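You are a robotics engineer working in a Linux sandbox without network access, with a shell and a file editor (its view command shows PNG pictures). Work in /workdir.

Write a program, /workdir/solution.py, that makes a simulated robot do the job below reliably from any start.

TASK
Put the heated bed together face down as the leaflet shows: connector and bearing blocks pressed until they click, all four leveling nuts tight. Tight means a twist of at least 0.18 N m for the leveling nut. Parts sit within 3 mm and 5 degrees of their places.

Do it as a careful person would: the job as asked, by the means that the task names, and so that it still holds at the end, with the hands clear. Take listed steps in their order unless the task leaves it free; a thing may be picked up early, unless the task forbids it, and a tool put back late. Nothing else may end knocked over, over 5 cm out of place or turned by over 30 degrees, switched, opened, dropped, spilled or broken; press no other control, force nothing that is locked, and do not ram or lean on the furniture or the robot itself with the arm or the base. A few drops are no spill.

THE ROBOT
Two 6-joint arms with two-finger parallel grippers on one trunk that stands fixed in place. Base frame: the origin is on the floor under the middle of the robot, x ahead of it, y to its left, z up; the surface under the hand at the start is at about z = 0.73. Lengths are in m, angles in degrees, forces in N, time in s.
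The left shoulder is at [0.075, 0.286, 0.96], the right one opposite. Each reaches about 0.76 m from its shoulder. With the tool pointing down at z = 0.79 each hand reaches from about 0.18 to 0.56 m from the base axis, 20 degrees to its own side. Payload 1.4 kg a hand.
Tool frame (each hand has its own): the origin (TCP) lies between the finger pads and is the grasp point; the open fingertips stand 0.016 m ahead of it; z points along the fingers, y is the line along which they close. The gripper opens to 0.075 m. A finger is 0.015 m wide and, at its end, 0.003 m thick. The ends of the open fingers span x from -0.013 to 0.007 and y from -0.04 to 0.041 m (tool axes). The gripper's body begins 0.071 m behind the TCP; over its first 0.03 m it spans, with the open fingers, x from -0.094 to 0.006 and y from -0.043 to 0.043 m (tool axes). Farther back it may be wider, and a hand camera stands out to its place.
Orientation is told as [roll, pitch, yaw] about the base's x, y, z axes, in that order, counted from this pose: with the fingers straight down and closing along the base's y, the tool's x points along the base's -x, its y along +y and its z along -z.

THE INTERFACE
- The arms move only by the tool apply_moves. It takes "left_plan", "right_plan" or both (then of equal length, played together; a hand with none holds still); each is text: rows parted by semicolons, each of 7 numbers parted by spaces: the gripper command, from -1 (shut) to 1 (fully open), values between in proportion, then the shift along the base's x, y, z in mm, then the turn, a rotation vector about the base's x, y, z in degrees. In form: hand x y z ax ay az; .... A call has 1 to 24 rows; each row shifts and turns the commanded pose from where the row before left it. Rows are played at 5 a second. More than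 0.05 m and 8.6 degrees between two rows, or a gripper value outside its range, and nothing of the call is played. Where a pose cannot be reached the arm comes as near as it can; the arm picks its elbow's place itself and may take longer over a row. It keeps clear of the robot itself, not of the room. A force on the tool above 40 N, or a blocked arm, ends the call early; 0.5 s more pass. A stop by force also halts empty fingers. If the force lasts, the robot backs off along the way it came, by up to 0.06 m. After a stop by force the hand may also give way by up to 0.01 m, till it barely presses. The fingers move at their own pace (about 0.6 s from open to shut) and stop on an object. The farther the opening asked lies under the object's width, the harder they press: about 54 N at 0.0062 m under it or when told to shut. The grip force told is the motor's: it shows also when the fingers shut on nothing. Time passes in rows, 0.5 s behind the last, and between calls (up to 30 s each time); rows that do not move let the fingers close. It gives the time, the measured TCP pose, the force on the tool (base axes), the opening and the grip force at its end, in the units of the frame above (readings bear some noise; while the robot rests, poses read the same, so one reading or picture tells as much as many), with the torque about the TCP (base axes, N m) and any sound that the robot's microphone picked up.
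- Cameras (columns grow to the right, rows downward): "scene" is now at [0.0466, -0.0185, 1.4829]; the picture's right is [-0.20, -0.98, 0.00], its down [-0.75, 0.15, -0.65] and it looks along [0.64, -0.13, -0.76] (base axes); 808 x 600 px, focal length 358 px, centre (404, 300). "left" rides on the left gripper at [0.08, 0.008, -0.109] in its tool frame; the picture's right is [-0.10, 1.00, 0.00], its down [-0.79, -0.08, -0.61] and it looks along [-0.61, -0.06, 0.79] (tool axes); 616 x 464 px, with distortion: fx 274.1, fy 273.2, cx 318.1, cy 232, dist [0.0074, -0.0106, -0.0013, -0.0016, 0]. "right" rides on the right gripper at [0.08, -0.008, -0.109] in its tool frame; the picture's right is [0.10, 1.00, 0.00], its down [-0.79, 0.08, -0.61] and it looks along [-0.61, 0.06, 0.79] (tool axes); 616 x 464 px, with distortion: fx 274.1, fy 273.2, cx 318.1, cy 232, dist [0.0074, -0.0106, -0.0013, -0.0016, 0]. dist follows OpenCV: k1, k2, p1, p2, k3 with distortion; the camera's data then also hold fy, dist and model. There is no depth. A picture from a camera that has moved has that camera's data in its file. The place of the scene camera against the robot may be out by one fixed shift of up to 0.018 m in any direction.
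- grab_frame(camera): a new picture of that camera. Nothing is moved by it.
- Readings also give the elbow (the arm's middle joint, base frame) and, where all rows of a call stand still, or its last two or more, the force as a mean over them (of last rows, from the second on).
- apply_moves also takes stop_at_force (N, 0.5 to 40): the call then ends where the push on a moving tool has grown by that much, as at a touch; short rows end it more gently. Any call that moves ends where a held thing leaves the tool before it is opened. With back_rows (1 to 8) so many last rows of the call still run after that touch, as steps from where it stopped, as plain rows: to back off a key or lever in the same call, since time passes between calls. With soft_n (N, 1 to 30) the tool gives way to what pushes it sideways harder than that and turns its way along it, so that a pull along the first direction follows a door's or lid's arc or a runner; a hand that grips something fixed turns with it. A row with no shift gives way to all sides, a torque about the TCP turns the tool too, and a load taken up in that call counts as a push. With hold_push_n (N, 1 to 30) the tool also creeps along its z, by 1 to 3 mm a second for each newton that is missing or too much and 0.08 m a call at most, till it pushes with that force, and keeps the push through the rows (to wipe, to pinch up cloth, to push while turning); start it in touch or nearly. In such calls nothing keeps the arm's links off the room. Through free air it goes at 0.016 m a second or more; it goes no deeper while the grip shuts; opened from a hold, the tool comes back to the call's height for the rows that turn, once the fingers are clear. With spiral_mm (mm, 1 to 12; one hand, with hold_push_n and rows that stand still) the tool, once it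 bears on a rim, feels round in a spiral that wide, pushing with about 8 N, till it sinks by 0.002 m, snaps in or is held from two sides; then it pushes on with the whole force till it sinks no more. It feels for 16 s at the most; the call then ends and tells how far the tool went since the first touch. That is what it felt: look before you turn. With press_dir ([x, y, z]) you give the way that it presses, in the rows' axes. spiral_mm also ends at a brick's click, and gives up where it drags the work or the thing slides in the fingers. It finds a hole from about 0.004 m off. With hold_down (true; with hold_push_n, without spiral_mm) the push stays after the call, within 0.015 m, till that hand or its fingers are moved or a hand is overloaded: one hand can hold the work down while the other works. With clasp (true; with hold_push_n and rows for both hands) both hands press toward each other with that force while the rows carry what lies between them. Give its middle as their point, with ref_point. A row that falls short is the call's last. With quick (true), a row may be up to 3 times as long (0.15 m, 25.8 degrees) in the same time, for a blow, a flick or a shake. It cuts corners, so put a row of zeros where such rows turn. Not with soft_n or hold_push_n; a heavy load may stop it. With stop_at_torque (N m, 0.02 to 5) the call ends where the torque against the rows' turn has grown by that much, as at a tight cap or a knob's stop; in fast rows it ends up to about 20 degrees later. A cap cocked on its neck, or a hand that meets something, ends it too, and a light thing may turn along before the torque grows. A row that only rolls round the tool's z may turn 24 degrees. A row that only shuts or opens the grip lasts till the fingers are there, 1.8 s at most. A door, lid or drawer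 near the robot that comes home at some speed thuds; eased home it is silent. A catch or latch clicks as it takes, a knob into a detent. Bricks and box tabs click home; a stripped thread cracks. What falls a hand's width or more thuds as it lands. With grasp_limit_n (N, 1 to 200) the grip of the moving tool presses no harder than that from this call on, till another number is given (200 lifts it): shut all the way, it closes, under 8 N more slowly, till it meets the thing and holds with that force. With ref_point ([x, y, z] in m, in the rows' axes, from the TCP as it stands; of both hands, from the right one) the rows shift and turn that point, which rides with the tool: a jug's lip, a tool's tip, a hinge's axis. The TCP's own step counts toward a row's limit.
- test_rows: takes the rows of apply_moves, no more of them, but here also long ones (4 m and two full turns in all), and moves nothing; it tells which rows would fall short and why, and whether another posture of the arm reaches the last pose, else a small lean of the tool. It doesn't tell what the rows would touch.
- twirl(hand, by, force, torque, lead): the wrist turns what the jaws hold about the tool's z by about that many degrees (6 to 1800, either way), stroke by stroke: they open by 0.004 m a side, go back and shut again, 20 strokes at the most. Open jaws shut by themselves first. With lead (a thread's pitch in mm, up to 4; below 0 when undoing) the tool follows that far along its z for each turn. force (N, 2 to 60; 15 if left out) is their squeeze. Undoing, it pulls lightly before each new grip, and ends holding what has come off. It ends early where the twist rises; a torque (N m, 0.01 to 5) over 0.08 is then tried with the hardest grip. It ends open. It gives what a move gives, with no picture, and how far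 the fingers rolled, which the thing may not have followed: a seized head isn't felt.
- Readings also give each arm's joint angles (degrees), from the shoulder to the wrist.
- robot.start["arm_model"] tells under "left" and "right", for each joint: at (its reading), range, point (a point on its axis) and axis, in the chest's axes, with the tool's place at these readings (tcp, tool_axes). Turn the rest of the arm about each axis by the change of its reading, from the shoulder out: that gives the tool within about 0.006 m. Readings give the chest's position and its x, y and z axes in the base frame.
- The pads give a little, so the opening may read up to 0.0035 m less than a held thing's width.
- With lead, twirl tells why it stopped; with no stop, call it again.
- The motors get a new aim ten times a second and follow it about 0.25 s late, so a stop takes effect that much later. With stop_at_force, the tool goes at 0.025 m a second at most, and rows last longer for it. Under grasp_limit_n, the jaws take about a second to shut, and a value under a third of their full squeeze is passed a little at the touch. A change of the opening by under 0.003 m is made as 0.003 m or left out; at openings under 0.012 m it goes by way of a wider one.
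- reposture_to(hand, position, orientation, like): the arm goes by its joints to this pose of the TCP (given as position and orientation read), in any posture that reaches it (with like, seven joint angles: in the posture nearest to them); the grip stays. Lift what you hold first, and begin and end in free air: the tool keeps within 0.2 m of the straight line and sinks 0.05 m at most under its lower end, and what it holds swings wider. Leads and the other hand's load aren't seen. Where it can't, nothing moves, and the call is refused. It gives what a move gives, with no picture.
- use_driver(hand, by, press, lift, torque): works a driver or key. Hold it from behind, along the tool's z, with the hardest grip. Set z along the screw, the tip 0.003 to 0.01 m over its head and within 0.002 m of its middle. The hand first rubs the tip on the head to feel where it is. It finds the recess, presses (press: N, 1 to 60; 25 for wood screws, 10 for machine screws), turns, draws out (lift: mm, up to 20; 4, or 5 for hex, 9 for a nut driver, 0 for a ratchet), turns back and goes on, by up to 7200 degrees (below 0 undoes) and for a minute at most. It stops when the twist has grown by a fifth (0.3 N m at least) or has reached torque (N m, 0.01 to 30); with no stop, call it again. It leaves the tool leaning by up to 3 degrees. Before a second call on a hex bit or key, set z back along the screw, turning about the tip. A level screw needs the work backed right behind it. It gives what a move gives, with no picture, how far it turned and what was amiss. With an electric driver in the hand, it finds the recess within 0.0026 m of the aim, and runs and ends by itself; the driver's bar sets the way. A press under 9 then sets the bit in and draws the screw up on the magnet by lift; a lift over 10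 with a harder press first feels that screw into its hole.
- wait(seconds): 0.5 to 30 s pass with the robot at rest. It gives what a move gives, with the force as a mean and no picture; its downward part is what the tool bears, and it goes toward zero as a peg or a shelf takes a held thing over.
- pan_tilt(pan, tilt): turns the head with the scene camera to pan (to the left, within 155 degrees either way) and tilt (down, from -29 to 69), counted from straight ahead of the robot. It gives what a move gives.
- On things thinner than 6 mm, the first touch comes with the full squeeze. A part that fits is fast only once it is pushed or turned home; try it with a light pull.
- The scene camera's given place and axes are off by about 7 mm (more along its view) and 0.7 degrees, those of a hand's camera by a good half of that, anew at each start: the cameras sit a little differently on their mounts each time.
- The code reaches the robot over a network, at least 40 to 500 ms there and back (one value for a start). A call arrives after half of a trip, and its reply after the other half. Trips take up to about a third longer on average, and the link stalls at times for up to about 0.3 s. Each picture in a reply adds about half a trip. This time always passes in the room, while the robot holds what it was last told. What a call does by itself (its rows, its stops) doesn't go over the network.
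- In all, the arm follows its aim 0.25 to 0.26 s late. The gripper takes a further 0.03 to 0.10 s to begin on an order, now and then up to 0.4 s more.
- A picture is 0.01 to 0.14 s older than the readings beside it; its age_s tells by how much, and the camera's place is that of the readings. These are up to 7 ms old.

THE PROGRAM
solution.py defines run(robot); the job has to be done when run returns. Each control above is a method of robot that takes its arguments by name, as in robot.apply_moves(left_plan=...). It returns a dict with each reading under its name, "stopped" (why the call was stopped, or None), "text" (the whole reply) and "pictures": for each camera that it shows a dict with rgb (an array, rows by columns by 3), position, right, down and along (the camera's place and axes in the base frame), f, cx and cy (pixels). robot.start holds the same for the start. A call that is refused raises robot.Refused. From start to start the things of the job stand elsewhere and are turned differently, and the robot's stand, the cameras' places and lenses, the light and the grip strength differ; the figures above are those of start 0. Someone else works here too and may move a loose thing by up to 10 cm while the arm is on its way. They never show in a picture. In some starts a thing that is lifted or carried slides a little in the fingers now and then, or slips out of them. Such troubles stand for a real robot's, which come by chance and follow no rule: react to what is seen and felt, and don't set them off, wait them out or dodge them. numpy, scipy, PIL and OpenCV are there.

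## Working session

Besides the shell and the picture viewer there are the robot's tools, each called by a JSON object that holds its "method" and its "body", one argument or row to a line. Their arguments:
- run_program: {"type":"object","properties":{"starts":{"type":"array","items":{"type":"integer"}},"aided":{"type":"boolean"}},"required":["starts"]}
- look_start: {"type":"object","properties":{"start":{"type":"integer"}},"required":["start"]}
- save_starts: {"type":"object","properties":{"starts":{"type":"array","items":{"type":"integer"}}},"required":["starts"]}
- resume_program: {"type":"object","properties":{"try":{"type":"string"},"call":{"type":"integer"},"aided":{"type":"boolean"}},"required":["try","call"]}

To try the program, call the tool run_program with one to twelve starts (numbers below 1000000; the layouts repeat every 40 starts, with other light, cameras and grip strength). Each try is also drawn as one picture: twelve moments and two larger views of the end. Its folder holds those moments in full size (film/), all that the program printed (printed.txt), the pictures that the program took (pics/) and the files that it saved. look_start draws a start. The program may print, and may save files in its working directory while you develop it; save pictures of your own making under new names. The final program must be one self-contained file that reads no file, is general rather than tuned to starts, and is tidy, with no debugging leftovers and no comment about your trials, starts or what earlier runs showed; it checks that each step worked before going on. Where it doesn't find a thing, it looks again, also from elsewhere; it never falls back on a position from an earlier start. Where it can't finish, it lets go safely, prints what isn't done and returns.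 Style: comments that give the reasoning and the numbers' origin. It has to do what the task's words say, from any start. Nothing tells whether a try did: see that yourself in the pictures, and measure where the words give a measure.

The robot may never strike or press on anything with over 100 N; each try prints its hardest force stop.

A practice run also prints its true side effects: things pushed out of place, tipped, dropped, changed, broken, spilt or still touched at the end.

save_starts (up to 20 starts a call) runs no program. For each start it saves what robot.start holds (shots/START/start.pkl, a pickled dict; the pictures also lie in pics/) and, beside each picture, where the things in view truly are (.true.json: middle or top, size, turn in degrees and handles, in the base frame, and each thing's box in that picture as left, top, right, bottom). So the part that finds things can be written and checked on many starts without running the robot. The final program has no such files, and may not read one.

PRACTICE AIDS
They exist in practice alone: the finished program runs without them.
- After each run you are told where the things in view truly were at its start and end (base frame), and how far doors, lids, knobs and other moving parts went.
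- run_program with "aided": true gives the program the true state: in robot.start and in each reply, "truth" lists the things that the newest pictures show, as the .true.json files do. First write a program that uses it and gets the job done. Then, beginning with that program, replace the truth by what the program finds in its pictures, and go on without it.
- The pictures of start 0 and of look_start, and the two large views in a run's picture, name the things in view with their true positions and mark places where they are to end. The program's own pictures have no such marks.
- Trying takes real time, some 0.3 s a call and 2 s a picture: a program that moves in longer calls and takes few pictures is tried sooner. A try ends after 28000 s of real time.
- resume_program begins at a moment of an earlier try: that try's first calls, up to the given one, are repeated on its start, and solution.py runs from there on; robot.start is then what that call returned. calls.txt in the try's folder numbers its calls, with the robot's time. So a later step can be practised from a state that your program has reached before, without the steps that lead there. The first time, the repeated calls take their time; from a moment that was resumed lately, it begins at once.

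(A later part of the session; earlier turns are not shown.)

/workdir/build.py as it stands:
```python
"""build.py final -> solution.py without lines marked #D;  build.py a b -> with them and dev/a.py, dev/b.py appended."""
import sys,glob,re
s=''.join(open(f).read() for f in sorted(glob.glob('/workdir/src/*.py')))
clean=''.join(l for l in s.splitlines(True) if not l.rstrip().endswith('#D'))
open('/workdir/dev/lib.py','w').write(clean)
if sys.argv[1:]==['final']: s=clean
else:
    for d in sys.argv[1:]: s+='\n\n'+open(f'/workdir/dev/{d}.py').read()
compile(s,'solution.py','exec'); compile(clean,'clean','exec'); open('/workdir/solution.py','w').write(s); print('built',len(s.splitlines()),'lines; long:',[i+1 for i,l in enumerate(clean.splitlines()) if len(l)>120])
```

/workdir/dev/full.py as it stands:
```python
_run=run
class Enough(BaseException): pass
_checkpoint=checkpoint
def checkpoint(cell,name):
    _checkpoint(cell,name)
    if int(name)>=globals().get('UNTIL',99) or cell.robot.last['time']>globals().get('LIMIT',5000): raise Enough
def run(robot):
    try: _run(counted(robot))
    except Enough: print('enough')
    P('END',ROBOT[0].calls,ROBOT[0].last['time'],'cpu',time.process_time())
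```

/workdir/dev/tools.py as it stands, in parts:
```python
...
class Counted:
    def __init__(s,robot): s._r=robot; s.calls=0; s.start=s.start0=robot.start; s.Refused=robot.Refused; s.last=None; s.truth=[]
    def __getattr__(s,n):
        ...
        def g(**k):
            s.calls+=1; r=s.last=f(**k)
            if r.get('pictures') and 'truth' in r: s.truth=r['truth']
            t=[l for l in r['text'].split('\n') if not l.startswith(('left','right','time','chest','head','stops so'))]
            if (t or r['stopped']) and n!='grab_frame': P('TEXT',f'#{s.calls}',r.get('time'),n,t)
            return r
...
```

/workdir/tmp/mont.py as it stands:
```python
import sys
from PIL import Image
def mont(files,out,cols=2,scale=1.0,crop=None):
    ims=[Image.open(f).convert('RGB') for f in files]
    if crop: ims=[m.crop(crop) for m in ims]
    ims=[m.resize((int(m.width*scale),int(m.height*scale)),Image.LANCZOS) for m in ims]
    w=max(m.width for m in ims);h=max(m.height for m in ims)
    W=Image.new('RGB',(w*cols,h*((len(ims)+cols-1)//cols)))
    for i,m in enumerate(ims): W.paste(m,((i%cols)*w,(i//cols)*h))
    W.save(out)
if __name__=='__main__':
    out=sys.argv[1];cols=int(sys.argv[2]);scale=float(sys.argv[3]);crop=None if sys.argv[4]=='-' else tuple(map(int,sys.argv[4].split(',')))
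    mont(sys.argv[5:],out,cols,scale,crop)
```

```bash
cd /workdir && echo 'UNTIL=3; LIMIT=1100' > dev/u3.py && python3 build.py tools full u3
```

```text
built 2489 lines; long: [1866, 2063, 2181, 2243, 2375]
```

{"method": "run_program", "body": {
  "starts": [8,39,33,21],
  "aided": true
}}

```text
start 8: the program crashed; ended at 246 s after 128 calls; force stops 0; side effects: none; picture: runs/024_start8/film.png
truly, at the start (base frame, m): heated bed plate middle [0.455, 0.05, 0.76], turned -90.0 degrees; strain relief middle [0.362, 0.24, 0.748], turned -4.0 degrees; tall bed spacer middle [0.256, 0.102, 0.739], turned -66.0 degrees; tall bed spacer middle [0.292, 0.153, 0.751], turned 81.0 degrees; short bed spacer middle [0.402, 0.436, 0.736], turned 50.0 degrees; tall bed spacer middle [0.33, 0.187, 0.751], turned -173.0 degrees; bed carriage middle [0.502, 0.265, 0.756], turned -90.0 degrees; heater connector middle [0.403, 0.301, 0.748], turned 112.0 degrees; linear bearing block middle [0.554, -0.057, 0.754], turned 113.0 degrees; linear bearing block middle [0.348, -0.206, 0.754], turned -113.0 degrees; leveling nut middle [0.504, -0.116, 0.748], turned 14.0 degrees; leveling nut middle [0.493, -0.264, 0.748], turned -154.0 degrees; leveling nut middle [0.291, -0.122, 0.748], turned -163.0 degrees; leveling nut middle [0.583, -0.259, 0.748], turned 112.0 degrees; green work board middle [0.44, 0.05, 0.74], turned -90.0 degrees; orange cloth middle [0.428, 0.566, 0.748], its own corners [[0.534, 0.589, 0.731], [0.427, 0.596, 0.731], [0.362, 0.496, 0.744], [0.47, 0.621, 0.732]], 25% lying open
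truly, at the end (base frame, m): heated bed plate middle [0.422, 0.038, 0.76], turned -89.0 degrees; strain relief middle [0.362, 0.24, 0.748], turned -4.0 degrees; tall bed spacer middle [0.256, 0.102, 0.739], turned -66.0 degrees; tall bed spacer middle [0.292, 0.153, 0.751], turned 81.0 degrees; short bed spacer middle [0.402, 0.436, 0.736], turned 50.0 degrees; tall bed spacer middle [0.33, 0.187, 0.751], turned -173.0 degrees; bed carriage middle [0.502, 0.265, 0.756], turned -90.0 degrees; heater connector middle [0.403, 0.301, 0.748], turned 112.0 degrees; linear bearing block middle [0.554, -0.057, 0.754], turned 113.0 degrees; linear bearing block middle [0.348, -0.206, 0.754], turned -113.0 degrees; leveling nut middle [0.504, -0.116, 0.748], turned 14.0 degrees; leveling nut middle [0.493, -0.264, 0.748], turned -154.0 degrees; leveling nut middle [0.291, -0.122, 0.748], turned -163.0 degrees; leveling nut middle [0.583, -0.259, 0.748], turned 112.0 degrees; green work board middle [0.44, 0.05, 0.74], turned -90.0 degrees; heated bed leaflet middle [0.747, 0.05, 0.863], turned -93.0 degrees
Traceback (most recent call last):
  File "solution.py", line 2484, in run
    try: _run(counted(robot))
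         ~~~~^^^^^^^^^^^^^^^^
  File "solution.py", line 2392, in run
    assemble(cell)
    ~~~~~~~~^^^^^^
  File "solution.py", line 2377, in assemble
    checkpoint(cell, f'{STEPS.index(step):02d}')  #D
    ~~~~~~~~~~^^^^^^^^^^^^^^^^^^^^^^^^^^^^^^^^^^
  File "solution.py", line 2482, in checkpoint
    if int(name)>=globals().get('UNTIL',99) or cell.robot.last['time']>globals().get('LIMIT',5000): raise Enough
                                               ~~~~~~~~~~~~~~~^^^^^^^^
KeyError: 'time'

start 39: the program crashed; ended at 345 s after 172 calls; force stops 0; side effects: none; picture: runs/024_start39/film.png
truly, at the start (base frame, m): heated bed plate middle [0.457, -0.009, 0.76], turned -89.0 degrees; strain relief middle [0.355, 0.16, 0.748], turned -6.0 degrees; tall bed spacer middle [0.403, 0.33, 0.751], turned 87.0 degrees; tall bed spacer middle [0.331, 0.04, 0.751], turned -177.0 degrees; short bed spacer middle [0.245, 0.18, 0.736], turned 87.0 degrees; tall bed spacer middle [0.412, 0.114, 0.751], turned -149.0 degrees; bed carriage middle [0.5, 0.207, 0.756], turned -89.0 degrees; heater connector middle [0.383, 0.242, 0.748], turned -154.0 degrees; linear bearing block middle [0.334, -0.076, 0.754], turned 92.0 degrees; linear bearing block middle [0.383, -0.302, 0.754], turned 15.0 degrees; leveling nut middle [0.402, -0.132, 0.748], turned 158.0 degrees; leveling nut middle [0.31, -0.32, 0.748], turned 162.0 degrees; leveling nut middle [0.288, -0.143, 0.746], turned -150.0 degrees; leveling nut middle [0.539, -0.308, 0.748], turned -41.0 degrees; green work board middle [0.442, -0.009, 0.74], turned -89.0 degrees
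truly, at the end (base frame, m): heated bed plate middle [0.436, -0.023, 0.76], turned -98.0 degrees; strain relief middle [0.355, 0.16, 0.748], turned -6.0 degrees; tall bed spacer middle [0.403, 0.33, 0.751], turned 87.0 degrees; tall bed spacer middle [0.331, 0.04, 0.751], turned -177.0 degrees; short bed spacer middle [0.245, 0.18, 0.736], turned 87.0 degrees; tall bed spacer middle [0.411, 0.114, 0.751], turned -149.0 degrees; bed carriage middle [0.5, 0.207, 0.756], turned -89.0 degrees; heater connector middle [0.383, 0.242, 0.748], turned -154.0 degrees; linear bearing block middle [0.458, -0.312, 0.754], turned 90.0 degrees; linear bearing block middle [0.383, -0.302, 0.754], turned 15.0 degrees; leveling nut middle [0.402, -0.132, 0.748], turned 158.0 degrees; leveling nut middle [0.31, -0.319, 0.748], turned 162.0 degrees; leveling nut middle [0.288, -0.143, 0.746], turned -150.0 degrees; leveling nut middle [0.539, -0.308, 0.748], turned -41.0 degrees; green work board middle [0.442, -0.009, 0.74], turned -89.0 degrees; orange cloth middle [0.428, 0.516, 0.748], its own corners [[0.534, 0.539, 0.731], [0.427, 0.546, 0.731], [0.362, 0.446, 0.744], [0.47, 0.571, 0.732]], 25% lying open
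Traceback (most recent call last):
  File "solution.py", line 2484, in run
    try: _run(counted(robot))
         ~~~~^^^^^^^^^^^^^^^^
  File "solution.py", line 2392, in run
    assemble(cell)
    ~~~~~~~~^^^^^^
  File "solution.py", line 2377, in assemble
    checkpoint(cell, f'{STEPS.index(step):02d}')  #D
    ~~~~~~~~~~^^^^^^^^^^^^^^^^^^^^^^^^^^^^^^^^^^
  File "solution.py", line 2482, in checkpoint
    if int(name)>=globals().get('UNTIL',99) or cell.robot.last['time']>globals().get('LIMIT',5000): raise Enough
                                               ~~~~~~~~~~~~~~~^^^^^^^^
KeyError: 'time'

start 33: the program crashed; ended at 333 s after 150 calls; force stops 0; side effects: none; picture: runs/024_start33/film.png
truly, at the start (base frame, m): heated bed plate middle [0.538, 0.0, 0.76], turned -21.0 degrees; strain relief middle [0.4, 0.187, 0.748], turned 164.0 degrees; tall bed spacer middle [0.365, 0.277, 0.751], turned -33.0 degrees; tall bed spacer middle [0.524, 0.12, 0.751], turned -71.0 degrees; short bed spacer middle [0.469, 0.318, 0.748], turned -176.0 degrees; tall bed spacer middle [0.368, 0.051, 0.751], turned -132.0 degrees; bed carriage middle [0.552, 0.215, 0.756], turned -90.0 degrees; heater connector middle [0.36, 0.101, 0.748], turned -168.0 degrees; linear bearing block middle [0.366, -0.167, 0.754], turned 160.0 degrees; linear bearing block middle [0.623, -0.315, 0.754], turned -83.0 degrees; leveling nut middle [0.504, -0.188, 0.748], turned -44.0 degrees; leveling nut middle [0.407, -0.251, 0.748], turned -55.0 degrees; leveling nut middle [0.309, -0.063, 0.736], turned -87.0 degrees; leveling nut middle [0.427, -0.317, 0.748], turned 63.0 degrees; green work board middle [0.49, 0.0, 0.74], turned -90.0 degrees
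truly, at the end (base frame, m): heated bed plate middle [0.446, -0.004, 0.76], turned 2.0 degrees; strain relief middle [0.4, 0.187, 0.748], turned 164.0 degrees; tall bed spacer middle [0.365, 0.277, 0.751], turned -33.0 degrees; tall bed spacer middle [0.524, 0.12, 0.751], turned -71.0 degrees; short bed spacer middle [0.469, 0.318, 0.748], turned -176.0 degrees; tall bed spacer middle [0.279, 0.017, 0.739], turned -159.0 degrees; bed carriage middle [0.552, 0.215, 0.756], turned -90.0 degrees; heater connector middle [0.36, 0.101, 0.748], turned -168.0 degrees; linear bearing block middle [0.366, -0.167, 0.754], turned 160.0 degrees; linear bearing block middle [0.623, -0.315, 0.754], turned -83.0 degrees; leveling nut middle [0.504, -0.188, 0.748], turned -44.0 degrees; leveling nut middle [0.407, -0.251, 0.748], turned -55.0 degrees; leveling nut middle [0.309, -0.063, 0.736], turned -87.0 degrees; leveling nut middle [0.427, -0.317, 0.748], turned 63.0 degrees; green work board middle [0.49, 0.0, 0.74], turned -90.0 degrees; orange cloth middle [0.478, 0.516, 0.748], its own corners [[0.584, 0.539, 0.731], [0.477, 0.545, 0.731], [0.412, 0.446, 0.744], [0.52, 0.571, 0.732]], 25% lying open
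Traceback (most recent call last):
  File "solution.py", line 2484, in run
    try: _run(counted(robot))
         ~~~~^^^^^^^^^^^^^^^^
  File "solution.py", line 2392, in run
    assemble(cell)
    ~~~~~~~~^^^^^^
  File "solution.py", line 2377, in assemble
    checkpoint(cell, f'{STEPS.index(step):02d}')  #D
    ~~~~~~~~~~^^^^^^^^^^^^^^^^^^^^^^^^^^^^^^^^^^
  File "solution.py", line 2482, in checkpoint
    if int(name)>=globals().get('UNTIL',99) or cell.robot.last['time']>globals().get('LIMIT',5000): raise Enough
                                               ~~~~~~~~~~~~~~~^^^^^^^^
KeyError: 'time'

start 21: the program crashed; ended at 248 s after 125 calls; force stops 0; side effects: none; picture: runs/024_start21/film.png
truly, at the start (base frame, m): heated bed plate middle [0.491, 0.018, 0.76], turned 87.0 degrees; strain relief middle [0.363, 0.302, 0.748], turned 5.0 degrees; tall bed spacer middle [0.305, 0.38, 0.739], turned -49.0 degrees; tall bed spacer middle [0.46, 0.199, 0.751], turned -7.0 degrees; short bed spacer middle [0.399, 0.368, 0.748], turned 138.0 degrees; tall bed spacer middle [0.406, 0.215, 0.751], turned 121.0 degrees; bed carriage middle [0.552, 0.265, 0.756], turned -90.0 degrees; heater connector middle [0.499, 0.167, 0.748], turned -76.0 degrees; linear bearing block middle [0.519, -0.111, 0.754], turned 91.0 degrees; linear bearing block middle [0.378, -0.207, 0.754], turned 11.0 degrees; leveling nut middle [0.603, -0.062, 0.748], turned 88.0 degrees; leveling nut middle [0.506, -0.254, 0.748], turned -46.0 degrees; leveling nut middle [0.448, -0.101, 0.748], turned 105.0 degrees; leveling nut middle [0.62, -0.239, 0.748], turned -149.0 degrees; green work board middle [0.49, 0.05, 0.74], turned -90.0 degrees
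truly, at the end (base frame, m): heated bed plate middle [0.444, 0.011, 0.76], turned 85.0 degrees; strain relief middle [0.363, 0.302, 0.748], turned 5.0 degrees; tall bed spacer middle [0.305, 0.38, 0.739], turned -49.0 degrees; tall bed spacer middle [0.46, 0.199, 0.751], turned -7.0 degrees; short bed spacer middle [0.399, 0.368, 0.748], turned 138.0 degrees; tall bed spacer middle [0.406, 0.215, 0.751], turned 121.0 degrees; bed carriage middle [0.552, 0.265, 0.756], turned -90.0 degrees; heater connector middle [0.499, 0.167, 0.748], turned -76.0 degrees; linear bearing block middle [0.519, -0.111, 0.754], turned 91.0 degrees; linear bearing block middle [0.378, -0.207, 0.754], turned 11.0 degrees; leveling nut middle [0.603, -0.062, 0.748], turned 88.0 degrees; leveling nut middle [0.506, -0.254, 0.748], turned -46.0 degrees; leveling nut middle [0.448, -0.101, 0.748], turned 105.0 degrees; leveling nut middle [0.62, -0.239, 0.748], turned -149.0 degrees; green work board middle [0.49, 0.05, 0.74], turned -90.0 degrees; heated bed leaflet middle [0.788, 0.122, 0.863], turned -87.0 degrees
Traceback (most recent call last):
  File "solution.py", line 2484, in run
    try: _run(counted(robot))
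         ~~~~^^^^^^^^^^^^^^^^
  File "solution.py", line 2392, in run
    assemble(cell)
    ~~~~~~~~^^^^^^
  File "solution.py", line 2377, in assemble
    checkpoint(cell, f'{STEPS.index(step):02d}')  #D
    ~~~~~~~~~~^^^^^^^^^^^^^^^^^^^^^^^^^^^^^^^^^^
  File "solution.py", line 2482, in checkpoint
    if int(name)>=globals().get('UNTIL',99) or cell.robot.last['time']>globals().get('LIMIT',5000): raise Enough
                                               ~~~~~~~~~~~~~~~^^^^^^^^
KeyError: 'time'
```

```bash
cd /workdir && sed -i "s/cell.robot.last\['time'\]/cell.robot.time/; s/ROBOT\[0\].last\['time'\]/ROBOT[0].time/" dev/full.py && sed -i "s/s.calls+=1; r=s.last=f(\*\*k)/s.calls+=1; r=s.last=f(**k); s.time=r.get('time',s.time)/; s/s.last=None; s.truth=\[\]/s.last=None; s.truth=[]; s.time=0/" dev/tools.py && cat runs/024_start39/log.txt | cut -c1-250; cat runs/024_start33/log.txt | cut -c1-250 | tail -22; tail -5 runs/024_start21/log.txt; tail -6 runs/024_start8/log.txt
```

```text
spots strain relief [(0.68, 360, 162)]
examine strain relief 2 0.74 [360.  162.5 752. ] [356.2 164.2 747.9] tilt 0.16 #61 TRUE-mine [0.5 0.3 0.1] tilt 0 yaw -1
spots connector [(0.9, 383, 247), (0.72, 528, -543), (0.44, 443, 457)]
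examine connector 2 0.68 [382.5 247.5 752. ] [385.2 247.9 747.5] tilt 90.2 #65 TRUE-mine [-1.  -1.2  0.5] tilt 90 yaw -0
spots short spacer [(0.83, 245, 185), (0.11, 405, 597), (0.11, 353, 537)]
examine short spacer 2 0.81 [245. 185. 740.] [245.7 184.  735.5] tilt 0.1 #69 TRUE-mine [ 1.  -0.2  0.5] tilt 0 yaw -0
spots tall spacer [(0.85, 413, 120), (0.84, 403, 335), (0.83, 333, 45), (0.67, 380, 485), (0.67, 413, 577)]
examine tall spacer 2 0.91 [412.5 120.  752. ] [413.6 119.1 750.7] tilt 0.23 #73 TRUE-mine [ 0.5 -0.5  0.3] tilt 0 yaw -0
examine tall spacer 2 0.91 [402.5 335.  752. ] [404.2 335.1 750.6] tilt 0.24 #77 TRUE-mine [-0.2 -0.6  0.4] tilt 0 yaw 0
examine tall spacer 2 0.91 [332.5  45.  752. ] [333.3  43.9 750.5] tilt 0.27 #81 TRUE-mine [0.2 0.2 0.5] tilt 0 yaw -0
spots carriage [(0.82, 503, 212)]
examine carriage 2 0.88 [502.5 212.5 754. ] [501.8 211.9 755.6] tilt 0.13 #85 TRUE-mine [-0.1  0.   0.4] tilt 0 yaw -0
spots bearing block [(0.91, 390, -298), (0.84, 340, -73)]
examine bearing block 2 0.59 [ 390.  -297.5  752. ] [ 389.  -298.9  753.7] tilt 0.5 #90 TRUE-mine [-1.8  1.1  0.3] tilt 0 yaw 1
examine bearing block 2 0.53 [340.  -72.5 752. ] [337.6 -72.3 753.8] tilt 0.18 #94 TRUE-mine [-0.7 -0.1  0.2] tilt 0 yaw -1
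spots leveling nut [(0.95, 405, -128), (0.94, 318, -315), (0.92, 545, -303), (0.87, 290, -138), (0.36, 468, 495), (0.31, 245, -550)]
examine leveling nut 2 0.66 [ 405.  -127.5  752. ] [ 405.2 -127.9  747.9] tilt 0.34 #98 TRUE-mine [-0.1 -0.3  0.1] tilt 0 yaw -0
examine leveling nut 2 0.71 [ 317.5 -315.   752. ] [ 315.1 -316.9  747.8] tilt 0.35 #102 TRUE-mine [-1.4  0.5  0.2] tilt 0 yaw 0
examine leveling nut 2 0.62 [ 545.  -302.5  752. ] [ 542.7 -303.3  749.5] tilt 0.55 #106 TRUE-mine [ 0.2 -0.2 -1.5] tilt 0 yaw -0
examine leveling nut 2 0.74 [ 290.  -137.5  740. ] [ 292.1 -139.2  744.8] tilt 44.56 #110 TRUE-mine [-0.8 -0.3  1.2] tilt 44 yaw 0
better place 5.35 2.78 [459.8  -4.9 748. ] [-31.9 -15.5   0.    0.    0.   -7.5]
===== aside bearing block 2.11 right [ 464.  -309.7  742. ]
  take bearing block 0.7 [-0.  -0.7  0.  -0.8 -1.2 -0.7] 116 open 54.0 room 10.09 gap [ -0.2   0.7 -27.4  -0.6  -1.5  -0.5] #114 TRUE-mine [-0.3  0.5  0.1] tilt 0 yaw 0
  take bearing block 0.51 [ 0.1 -0.1  0.1 -0.2  0.5 -0.4] 88 open 54.0 room 10.09 gap [-0.1  0.8  0.4 -0.2  0.1 -0.1] #116 TRUE-mine [-0.5  0.6  0. ] tilt 0 yaw 1
  shut 25.4 26.0 29.6
   look 0.62 100  moved [-0.2 -1.2  0.2 -1.3  0.6 -1.1] #119 TRUE-mine [-0.5  0.7  0.7] tilt 1 yaw 1
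   look 0.63 0  moved [-0.   0.1 -0.   0.4  0.1  0.1] #122 TRUE-mine [-0.4  0.8 -0.7] tilt 1 yaw 1
  set [-1.5  1.3  0.3 -1.6  1.2 -0.9]
examine bearing block 2 0.52 [ 462.8 -308.1  754.8] [ 461.9 -309.1  754.4] tilt 0.35 #132 TRUE-mine [-0.1  1.2 -0.4] tilt 0 yaw 1
better place 5.33 2.08 [459.7  -4.9 748. ] [-31.8 -15.6   0.    0.    0.   -7.5]
drag -1.35 left 1 [ 53.8 -56.2  24.8] 16.0
  dragged 4.0 [5.1, -2.1, 0.4] [9.5 1.2 0.  0.  0.  0.6]
better place 2.1 1.9 [442.7 -19.6 748. ] [-14.8  -0.9   0.    0.    0.    0. ]
drag -1.19 left 1 [ 53.8 -56.2  24.8] 16.0
  dragged 4.0 [4.6, -2.9, 0.1] [8.6 0.9 0.  0.  0.  0.3]
better place 1.84 1.84 [439.6 -21.3 748. ] None
SAVED c00_172 call 172 cpu 19.69
examine bearing block 2 0.53 [ 372.5 -162.5  752. ] [ 371.  -164.6  753.7] tilt 0.3 #91 TRUE-mine [-0.1 -2.6  0.3] tilt 0 yaw -0
examine bearing block 2 0.39 [ 652.5 -317.5  740. ] [ 639.7 -319.   740.3] tilt 0.01 #95 TRUE-mine [-9.3  8.1 13.7] tilt 0 yaw 1
spots leveling nut [(0.96, 413, -250), (0.96, 508, -185), (0.93, 433, -315), (0.92, 313, -63), (0.3, 340, -595), (0.26, 510, 495)]
examine leveling nut 2 0.68 [ 412.5 -250.   752. ] [ 412.8 -249.5  747.7] tilt 0.2 #99 TRUE-mine [ 0.3 -1.2  0.3] tilt 0 yaw 0
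examine leveling nut 2 0.68 [ 507.5 -185.   752. ] [ 507.9 -186.   748.2] tilt 0.38 #103 TRUE-mine [ 1.1 -0.5 -0.2] tilt 0 yaw -0
examine leveling nut 2 0.66 [ 432.5 -315.   752. ] [ 432.2 -316.5  749.1] tilt 0.22 #107 TRUE-mine [ 1.8 -0.2 -1.1] tilt 0 yaw -0
examine leveling nut 2 0.94 [312.5 -62.5 740. ] [312.1 -62.6 735.8] tilt 0.31 #111 TRUE-mine [-0.2 -1.8  0.2] tilt 0 yaw -0
better place 23.94 2.84 [540.   2. 748.] [-107.5  -17.     0.     0.     0.    22.5]
===== aside tall spacer 2.34 left [282.5  15.  730. ]
  take tall spacer 0.9 [ 0.1 -0.6 -0.4 -0.3 -0.3 -0.1] 87 open 44.0 room 13.5 gap [  1.8  -1.2 -19.2  -0.3  -0.7  -0.2] #116 TRUE-mine [-0.5 -1.   0.9] tilt 0 yaw 0
  take tall spacer 0.85 [ 0.5 -0.1 -0.1 -0.2 -0.3 -0. ] 69 open 44.0 room 13.5 gap [-0.2  0.1 -0.4  0.2 -0.2 -0.1] #119 TRUE-mine [-0.9 -1.   1. ] tilt 0 yaw -0
  shut 13.6 16.0 31.7
   look 0.57 70  moved [-0.1 -0.3  0.4  1.   0.7  0.1] #122 TRUE-mine [-1.3 -1.3  0.7] tilt 0 yaw -0
   slid? 0.58 0.67 [-0.1 -0.9 -0.4 -3.7 -1.3  0. ]
   look 0.67 58  moved [ 0.9 -0.2 -0.2  0.3 -4.2  0. ] #125 TRUE-mine [ 0.6 -1.2  1.3] tilt 1 yaw -0
  set [-1.2  0.7 -1.1 -2.8 -2.  -0.1]
examine tall spacer 2 0.77 [281.   16.2 737.9] [280.5  17.2 738.4] tilt 0.07 #134 TRUE-mine [ 0.3 -2.   0.6] tilt 0 yaw -0
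better place 23.91 2.14 [540.    2.3 748. ] [-107.5  -17.3    0.     0.     0.    22.5]
drag -1.33 left 1 [-56.7 -53.3  24.5] 24.0
  dragged 4.2 [4.6, 0.6, 3.9] [11.   9.3  0.   0.   0.   1.6]
better place 0.68 0.68 [448.9  -3.7 748. ] None
SAVED c00_150 call 150 cpu 19.33
better place 9.59 1.64 [500.5  16.2 748. ] [-60.5  -8.7   0.    0.    0.    0. ]
drag -1.18 left 1 [-53.3  56.7  24.5] 24.0
  dragged 4.0 [4.9, -0.2, 0.3] [9.3 2.9 0.  0.  0.  0.8]
better place 1.06 1.06 [453.4   8.6 748. ] None
SAVED c00_125 call 125 cpu 14.15
examine leveling nut 2 0.7 [ 600.  -252.5  740. ] [ 596.2 -252.7  748.7] tilt 0.2 #111 TRUE-mine [-0.4  1.1 -0.7] tilt 0 yaw 0
better place 6.25 1.9 [464.2  55.9 748. ] [-44.2 -20.9   0.    0.    0.    0. ]
drag -1.38 left 1 [ 53.8 -56.2  24.8] 16.0
  dragged 4.0 [4.0, 0.8, -0.1] [7.9 7.3 0.  0.  0.  1.1]
better place 1.36 1.36 [431.1  44.  748. ] None
SAVED c00_128 call 128 cpu 15.3
```

```bash
cd /workdir && ls runs/024_start33 runs/024_start33/pics | head -40; python3 tmp/mont.py tmp/m.jpg 6 1 - runs/024_start33/s/00[6-9]*.jpg runs/024_start33/s/01*.jpg; cat runs/024_start33/gauge.txt | cut -c1-150 | tail -42; tail -20 runs/024_start33/glides.txt
```

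```text
runs/024_start33:
c00_150.pkl
calls.txt
film
film.png
gauge.txt
glides.txt
log.txt
looks.pkl
pics
printed.txt
s
solution.py

runs/024_start33/pics:
000_left.json
000_left.png
000_right.json
000_right.png
000_scene.json
000_scene.png
005_scene.json
005_scene.png
007_left.json
007_left.png
010_left.json
010_left.png
012_left.json
012_left.png
016_left.json
016_left.png
019_left.json
019_left.png
021_left.json
021_left.png
024_left.json
024_left.png
026_left.json
026_left.png
029_left.json
left 54.6  False 192 170 192 blur 1.53 chi 7.54 [-1.7 -0.7 -0.7  0.1 -0.1 -0. ]
left 54.6  False 187 145 187 blur 0.82 chi 1.68 [-0.2  0.4  0.  -0.1 -0.   0. ]
left 54.6  False 156 148 155 blur 1.02 chi 3.1 [-0.1 -0.1 -0.2  0.2  0.  -0. ]
left 54.6  False 123 116 123 blur 0.87 chi 1.75 [ 0.2 -0.7 -0.3  0.1  0.   0. ]
left 54.6  False 192 183 191 blur 0.81 chi 4.94 [ 0.8  0.8 -0.4 -0.1  0.1  0.1]
right 92.8  False 192 171 192 blur 31.77 chi 0.04 [-0.3  0.5 -0.2  0.2 -0.1 -0.1]
right 92.8  False 179 148 178 blur 5.71 chi 1.7 [-1.   0.  -0.3 -0.5 -0.1  0.1]
right 92.8  False 178 163 179 blur 2.86 chi 7.11 [ 1.3 -0.6  2.3  0.3  0.1 -0.4]
right 92.8  False 192 162 192 blur 1.88 chi 41.57 [ 4.2 -1.3  4.7  0.6  0.7  0.6]
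right 92.8  False 147 134 149 blur 1.37 chi 6.98 [ 1.8  1.5  0.1 -0.3  0.3  0. ]
right 92.8  False 192 157 192 blur 0.72 chi 11.78 [ 0.7  0.4 -0.4 -0.1  0.1 -0.2]
right 92.8  False 159 124 159 blur 0.74 chi 3.29 [ 0.4 -0.5 -0.   0.1  0.  -0. ]
right 92.8  False 192 177 192 blur 0.79 chi 7.04 [ 0.8  0.2  0.9 -0.1  0.   0. ]
right 92.8  False 188 179 192 blur 0.68 chi 11.04 [ 0.8 -0.9 -0.2  0.1  0.1 -0. ]
left 102.8  False 125 121 124 blur 0.62 chi 2.72 [ 0.2  0.4 -0.3 -0.1  0.1 -0. ]
left 109.4  False 173 168 173 blur 0.62 chi 0.55 [-0.1  0.4  0.2 -0.1 -0.  -0. ]
right 116.8  False 120 105 120 blur 0.62 chi 4.48 [ 0.4  1.1 -0.1 -0.2  0.1  0. ]
right 123.0  False 159 145 157 blur 0.61 chi 43.67 [-0.6 -1.7 -1.9  0.3  0.  -0. ]
left 130.7  False 47 47 47 blur 0.6 chi 0.49 [-0.3 -0.3  0.   0.  -0.   0. ]
left 135.9  False 75 74 74 blur 0.71 chi 9.67 [-0.8  0.4 -1.2  0.1 -0.2 -0.1]
left 140.0  False 121 109 121 blur 0.6 chi 3.35 [-0.3  0.3 -0.4  0.1 -0.1 -0.1]
left 145.3  False 41 40 41 blur 0.6 chi 0.35 [ 0.1  0.1 -0.1 -0.   0.  -0. ]
left 149.6  False 101 94 101 blur 0.62 chi 3.2 [ 0.1  0.1 -0.2 -0.1 -0.   0.1]
left 166.2  False 108 95 108 blur 0.54 chi 2.04 [ 0.1  0.   0.3  0.   0.  -0. ]
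left 171.4  False 107 103 106 blur 0.53 chi 13.37 [-0.6 -0.6 -1.   0.  -0.2  0. ]
left 174.6  False 111 108 111 blur 0.7 chi 6.5 [-0.3 -0.4  0.3 -0.1  0.   0.1]
left 179.8  False 133 124 131 blur 0.54 chi 15.04 [ 0.6  1.4 -0.1 -0.2  0.1 -0. ]
left 182.3  False 99 68 99 blur 0.54 chi 3.52 [-0.6 -0.3 -0.3  0.  -0.1  0. ]
right 196.2  False 67 65 65 blur 0.63 chi 4.53 [-0.9  0.5 -0.1 -0.  -0.1 -0.1]
right 201.6  False 88 88 88 blur 0.81 chi 3.25 [-0.3 -0.1 -0.5 -0.1  0.1 -0. ]
right 222.7  False 98 76 100 blur 0.64 chi 17.67 [-1.5  0.4  1.5 -0.1 -0.3  0. ]
right 225.8  False 113 104 113 blur 0.58 chi 2.76 [-0.3  0.3  0.3 -0.  -0.   0. ]
right 230.8  False 68 66 67 blur 0.54 chi 6.04 [-1.  -0.4 -0.   0.  -0.1  0.1]
right 247.8  False 78 75 78 blur 0.7 chi 17.11 [-1.   1.3 -0.3  0.1 -0.1 -0.1]
left 262.9  False 102 87 102 blur 0.56 chi 10.56 [ 0.1 -1.3  0.2  0.2  0.  -0.1]
left 266.4  False 87 69 88 blur 0.55 chi 13.72 [ 1.  -0.  -0.7 -0.   0.2 -0. ]
left 270.2  False 89 70 89 blur 0.53 chi 7.7 [ 0.8 -0.1 -0.5 -0.   0.1 -0. ]
left 276.6  False 60 58 60 blur 0.6 chi 5.66 [-0.4 -0.5  0.7  0.  -0.1 -0.1]
left 287.7  False 100 98 100 blur 0.59 chi 2.23 [-0.1  0.6  0.1 -0.  -0.   0.1]
left 300.4  False 107 104 108 blur 0.68 chi 21.37 [ 0.5 -1.  -0.3  0.1  0.1 -0. ]
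right 327.2  False 151 155 157 blur 12.98 chi 0.76 [-2.6  4.   4.3  0.  -1.3  1.3]
right 332.0  False 168 162 172 blur 0.78 chi 56.84 [-0.3  1.5  1.9  0.1  0.1 -0.2]
glide right True True [ 0.   0.2 -0.  -0.  -0.2 -0.1] [-17.1 -19.4  33.7 -14.3  -0.3   0.4]
glide right True True [ 0.1 -0.1  0.1  0.1  0.1 -0.1] [   2.4   -4.5    6.8   -8.   -10.9 -102.2]
glide right True True [-0.2  0.   0.1 -0.1  0.2  0.1] [43.   2.2 -2.3  7.2 -0.   2.6]
glide right True True [ 0.2  0.   0.2 -0.  -0.  -0.3] [-2.2 -3.4  3.8 -2.1  7.7 -0. ]
glide right True True [-0.2 -0.4  0.4  0.1 -0.1 -0.2] [-66.2 -15.4  -9.1  26.5   0.  -66.9]
glide left True True [ 0.1  0.  -0.3 -0.  -0.4  0.1] [  0.2  29.8   3.8 -43.6  -0.1  -0. ]
glide left True True [ 0.1  0.1 -0.2 -0.   0.1  0. ] [-0.1  2.4  1.2 -4.3  0.3 -0.1]
glide left True False [-0.1  0.2 -0.   0.1  0.  -0.1] [ 0.1 -3.3 -1.3  4.6 -0.  -0. ]
glide left True True [ 0.1 -0.2 -0.1  0.1  0.2 -0.1] [  0.1   7.8  13.6 -14.    0.   -0. ]
glide left True False [ 0.1 -0.1 -0.1  0.  -0.   0.1] [-0.1  1.8  0.5 -2.7  0.2  0.2]
glide left True False [-0.2 -0.  -0.1  0.1 -0.  -0.1] [ 0.2 -5.2 -1.7  6.8 -0.  -0.1]
glide left True True [-0.3 -0.  -0.1 -0.   0.3 -0.5] [  3.  -10.    6.3  11.    1.2  -5.1]
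glide left True True [ 0.  -0.   0.2  0.2 -0.1  0. ] [  5.2  10.8 -11.3  12.   -3.5  94.5]
glide left True True [ 0.2  0.1 -0.3  0.1  0.1 -0. ] [  0.1  22.1   2.7 -14.    0.    0.1]
glide left True True [ 0.2  0.2  0.2  0.4  0.  -0.1] [ 0.2  2.9  1.8 -4.9  0.1  0. ]
glide left True False [ 1.5  0.   0.1 -0.4 -1.3  0.1] [-12.3   0.2  15.9  -9.8  13.5  32.6]
glide left True False [ 0.1  0.1  0.5  0.5  0.  -0. ] [ 0.3 -3.8 -2.2  6.  -0.1 -0.1]
glide left True True [0.1 0.1 0.1 0.1 0.2 0.2] [-0.   0.  16.4 45.9  0.   0. ]
glide right True True [-0.3 -0.1 -0.5  0.2 -0.3 -0. ] [ 63.6  49.2 -62.4   4.8   0.4   0. ]
glide right True True [ 0.   0.9  0.5 -0.2  0.3  0. ] [-17.6  -4.7  18.   -1.6  39.5  93.4]
```

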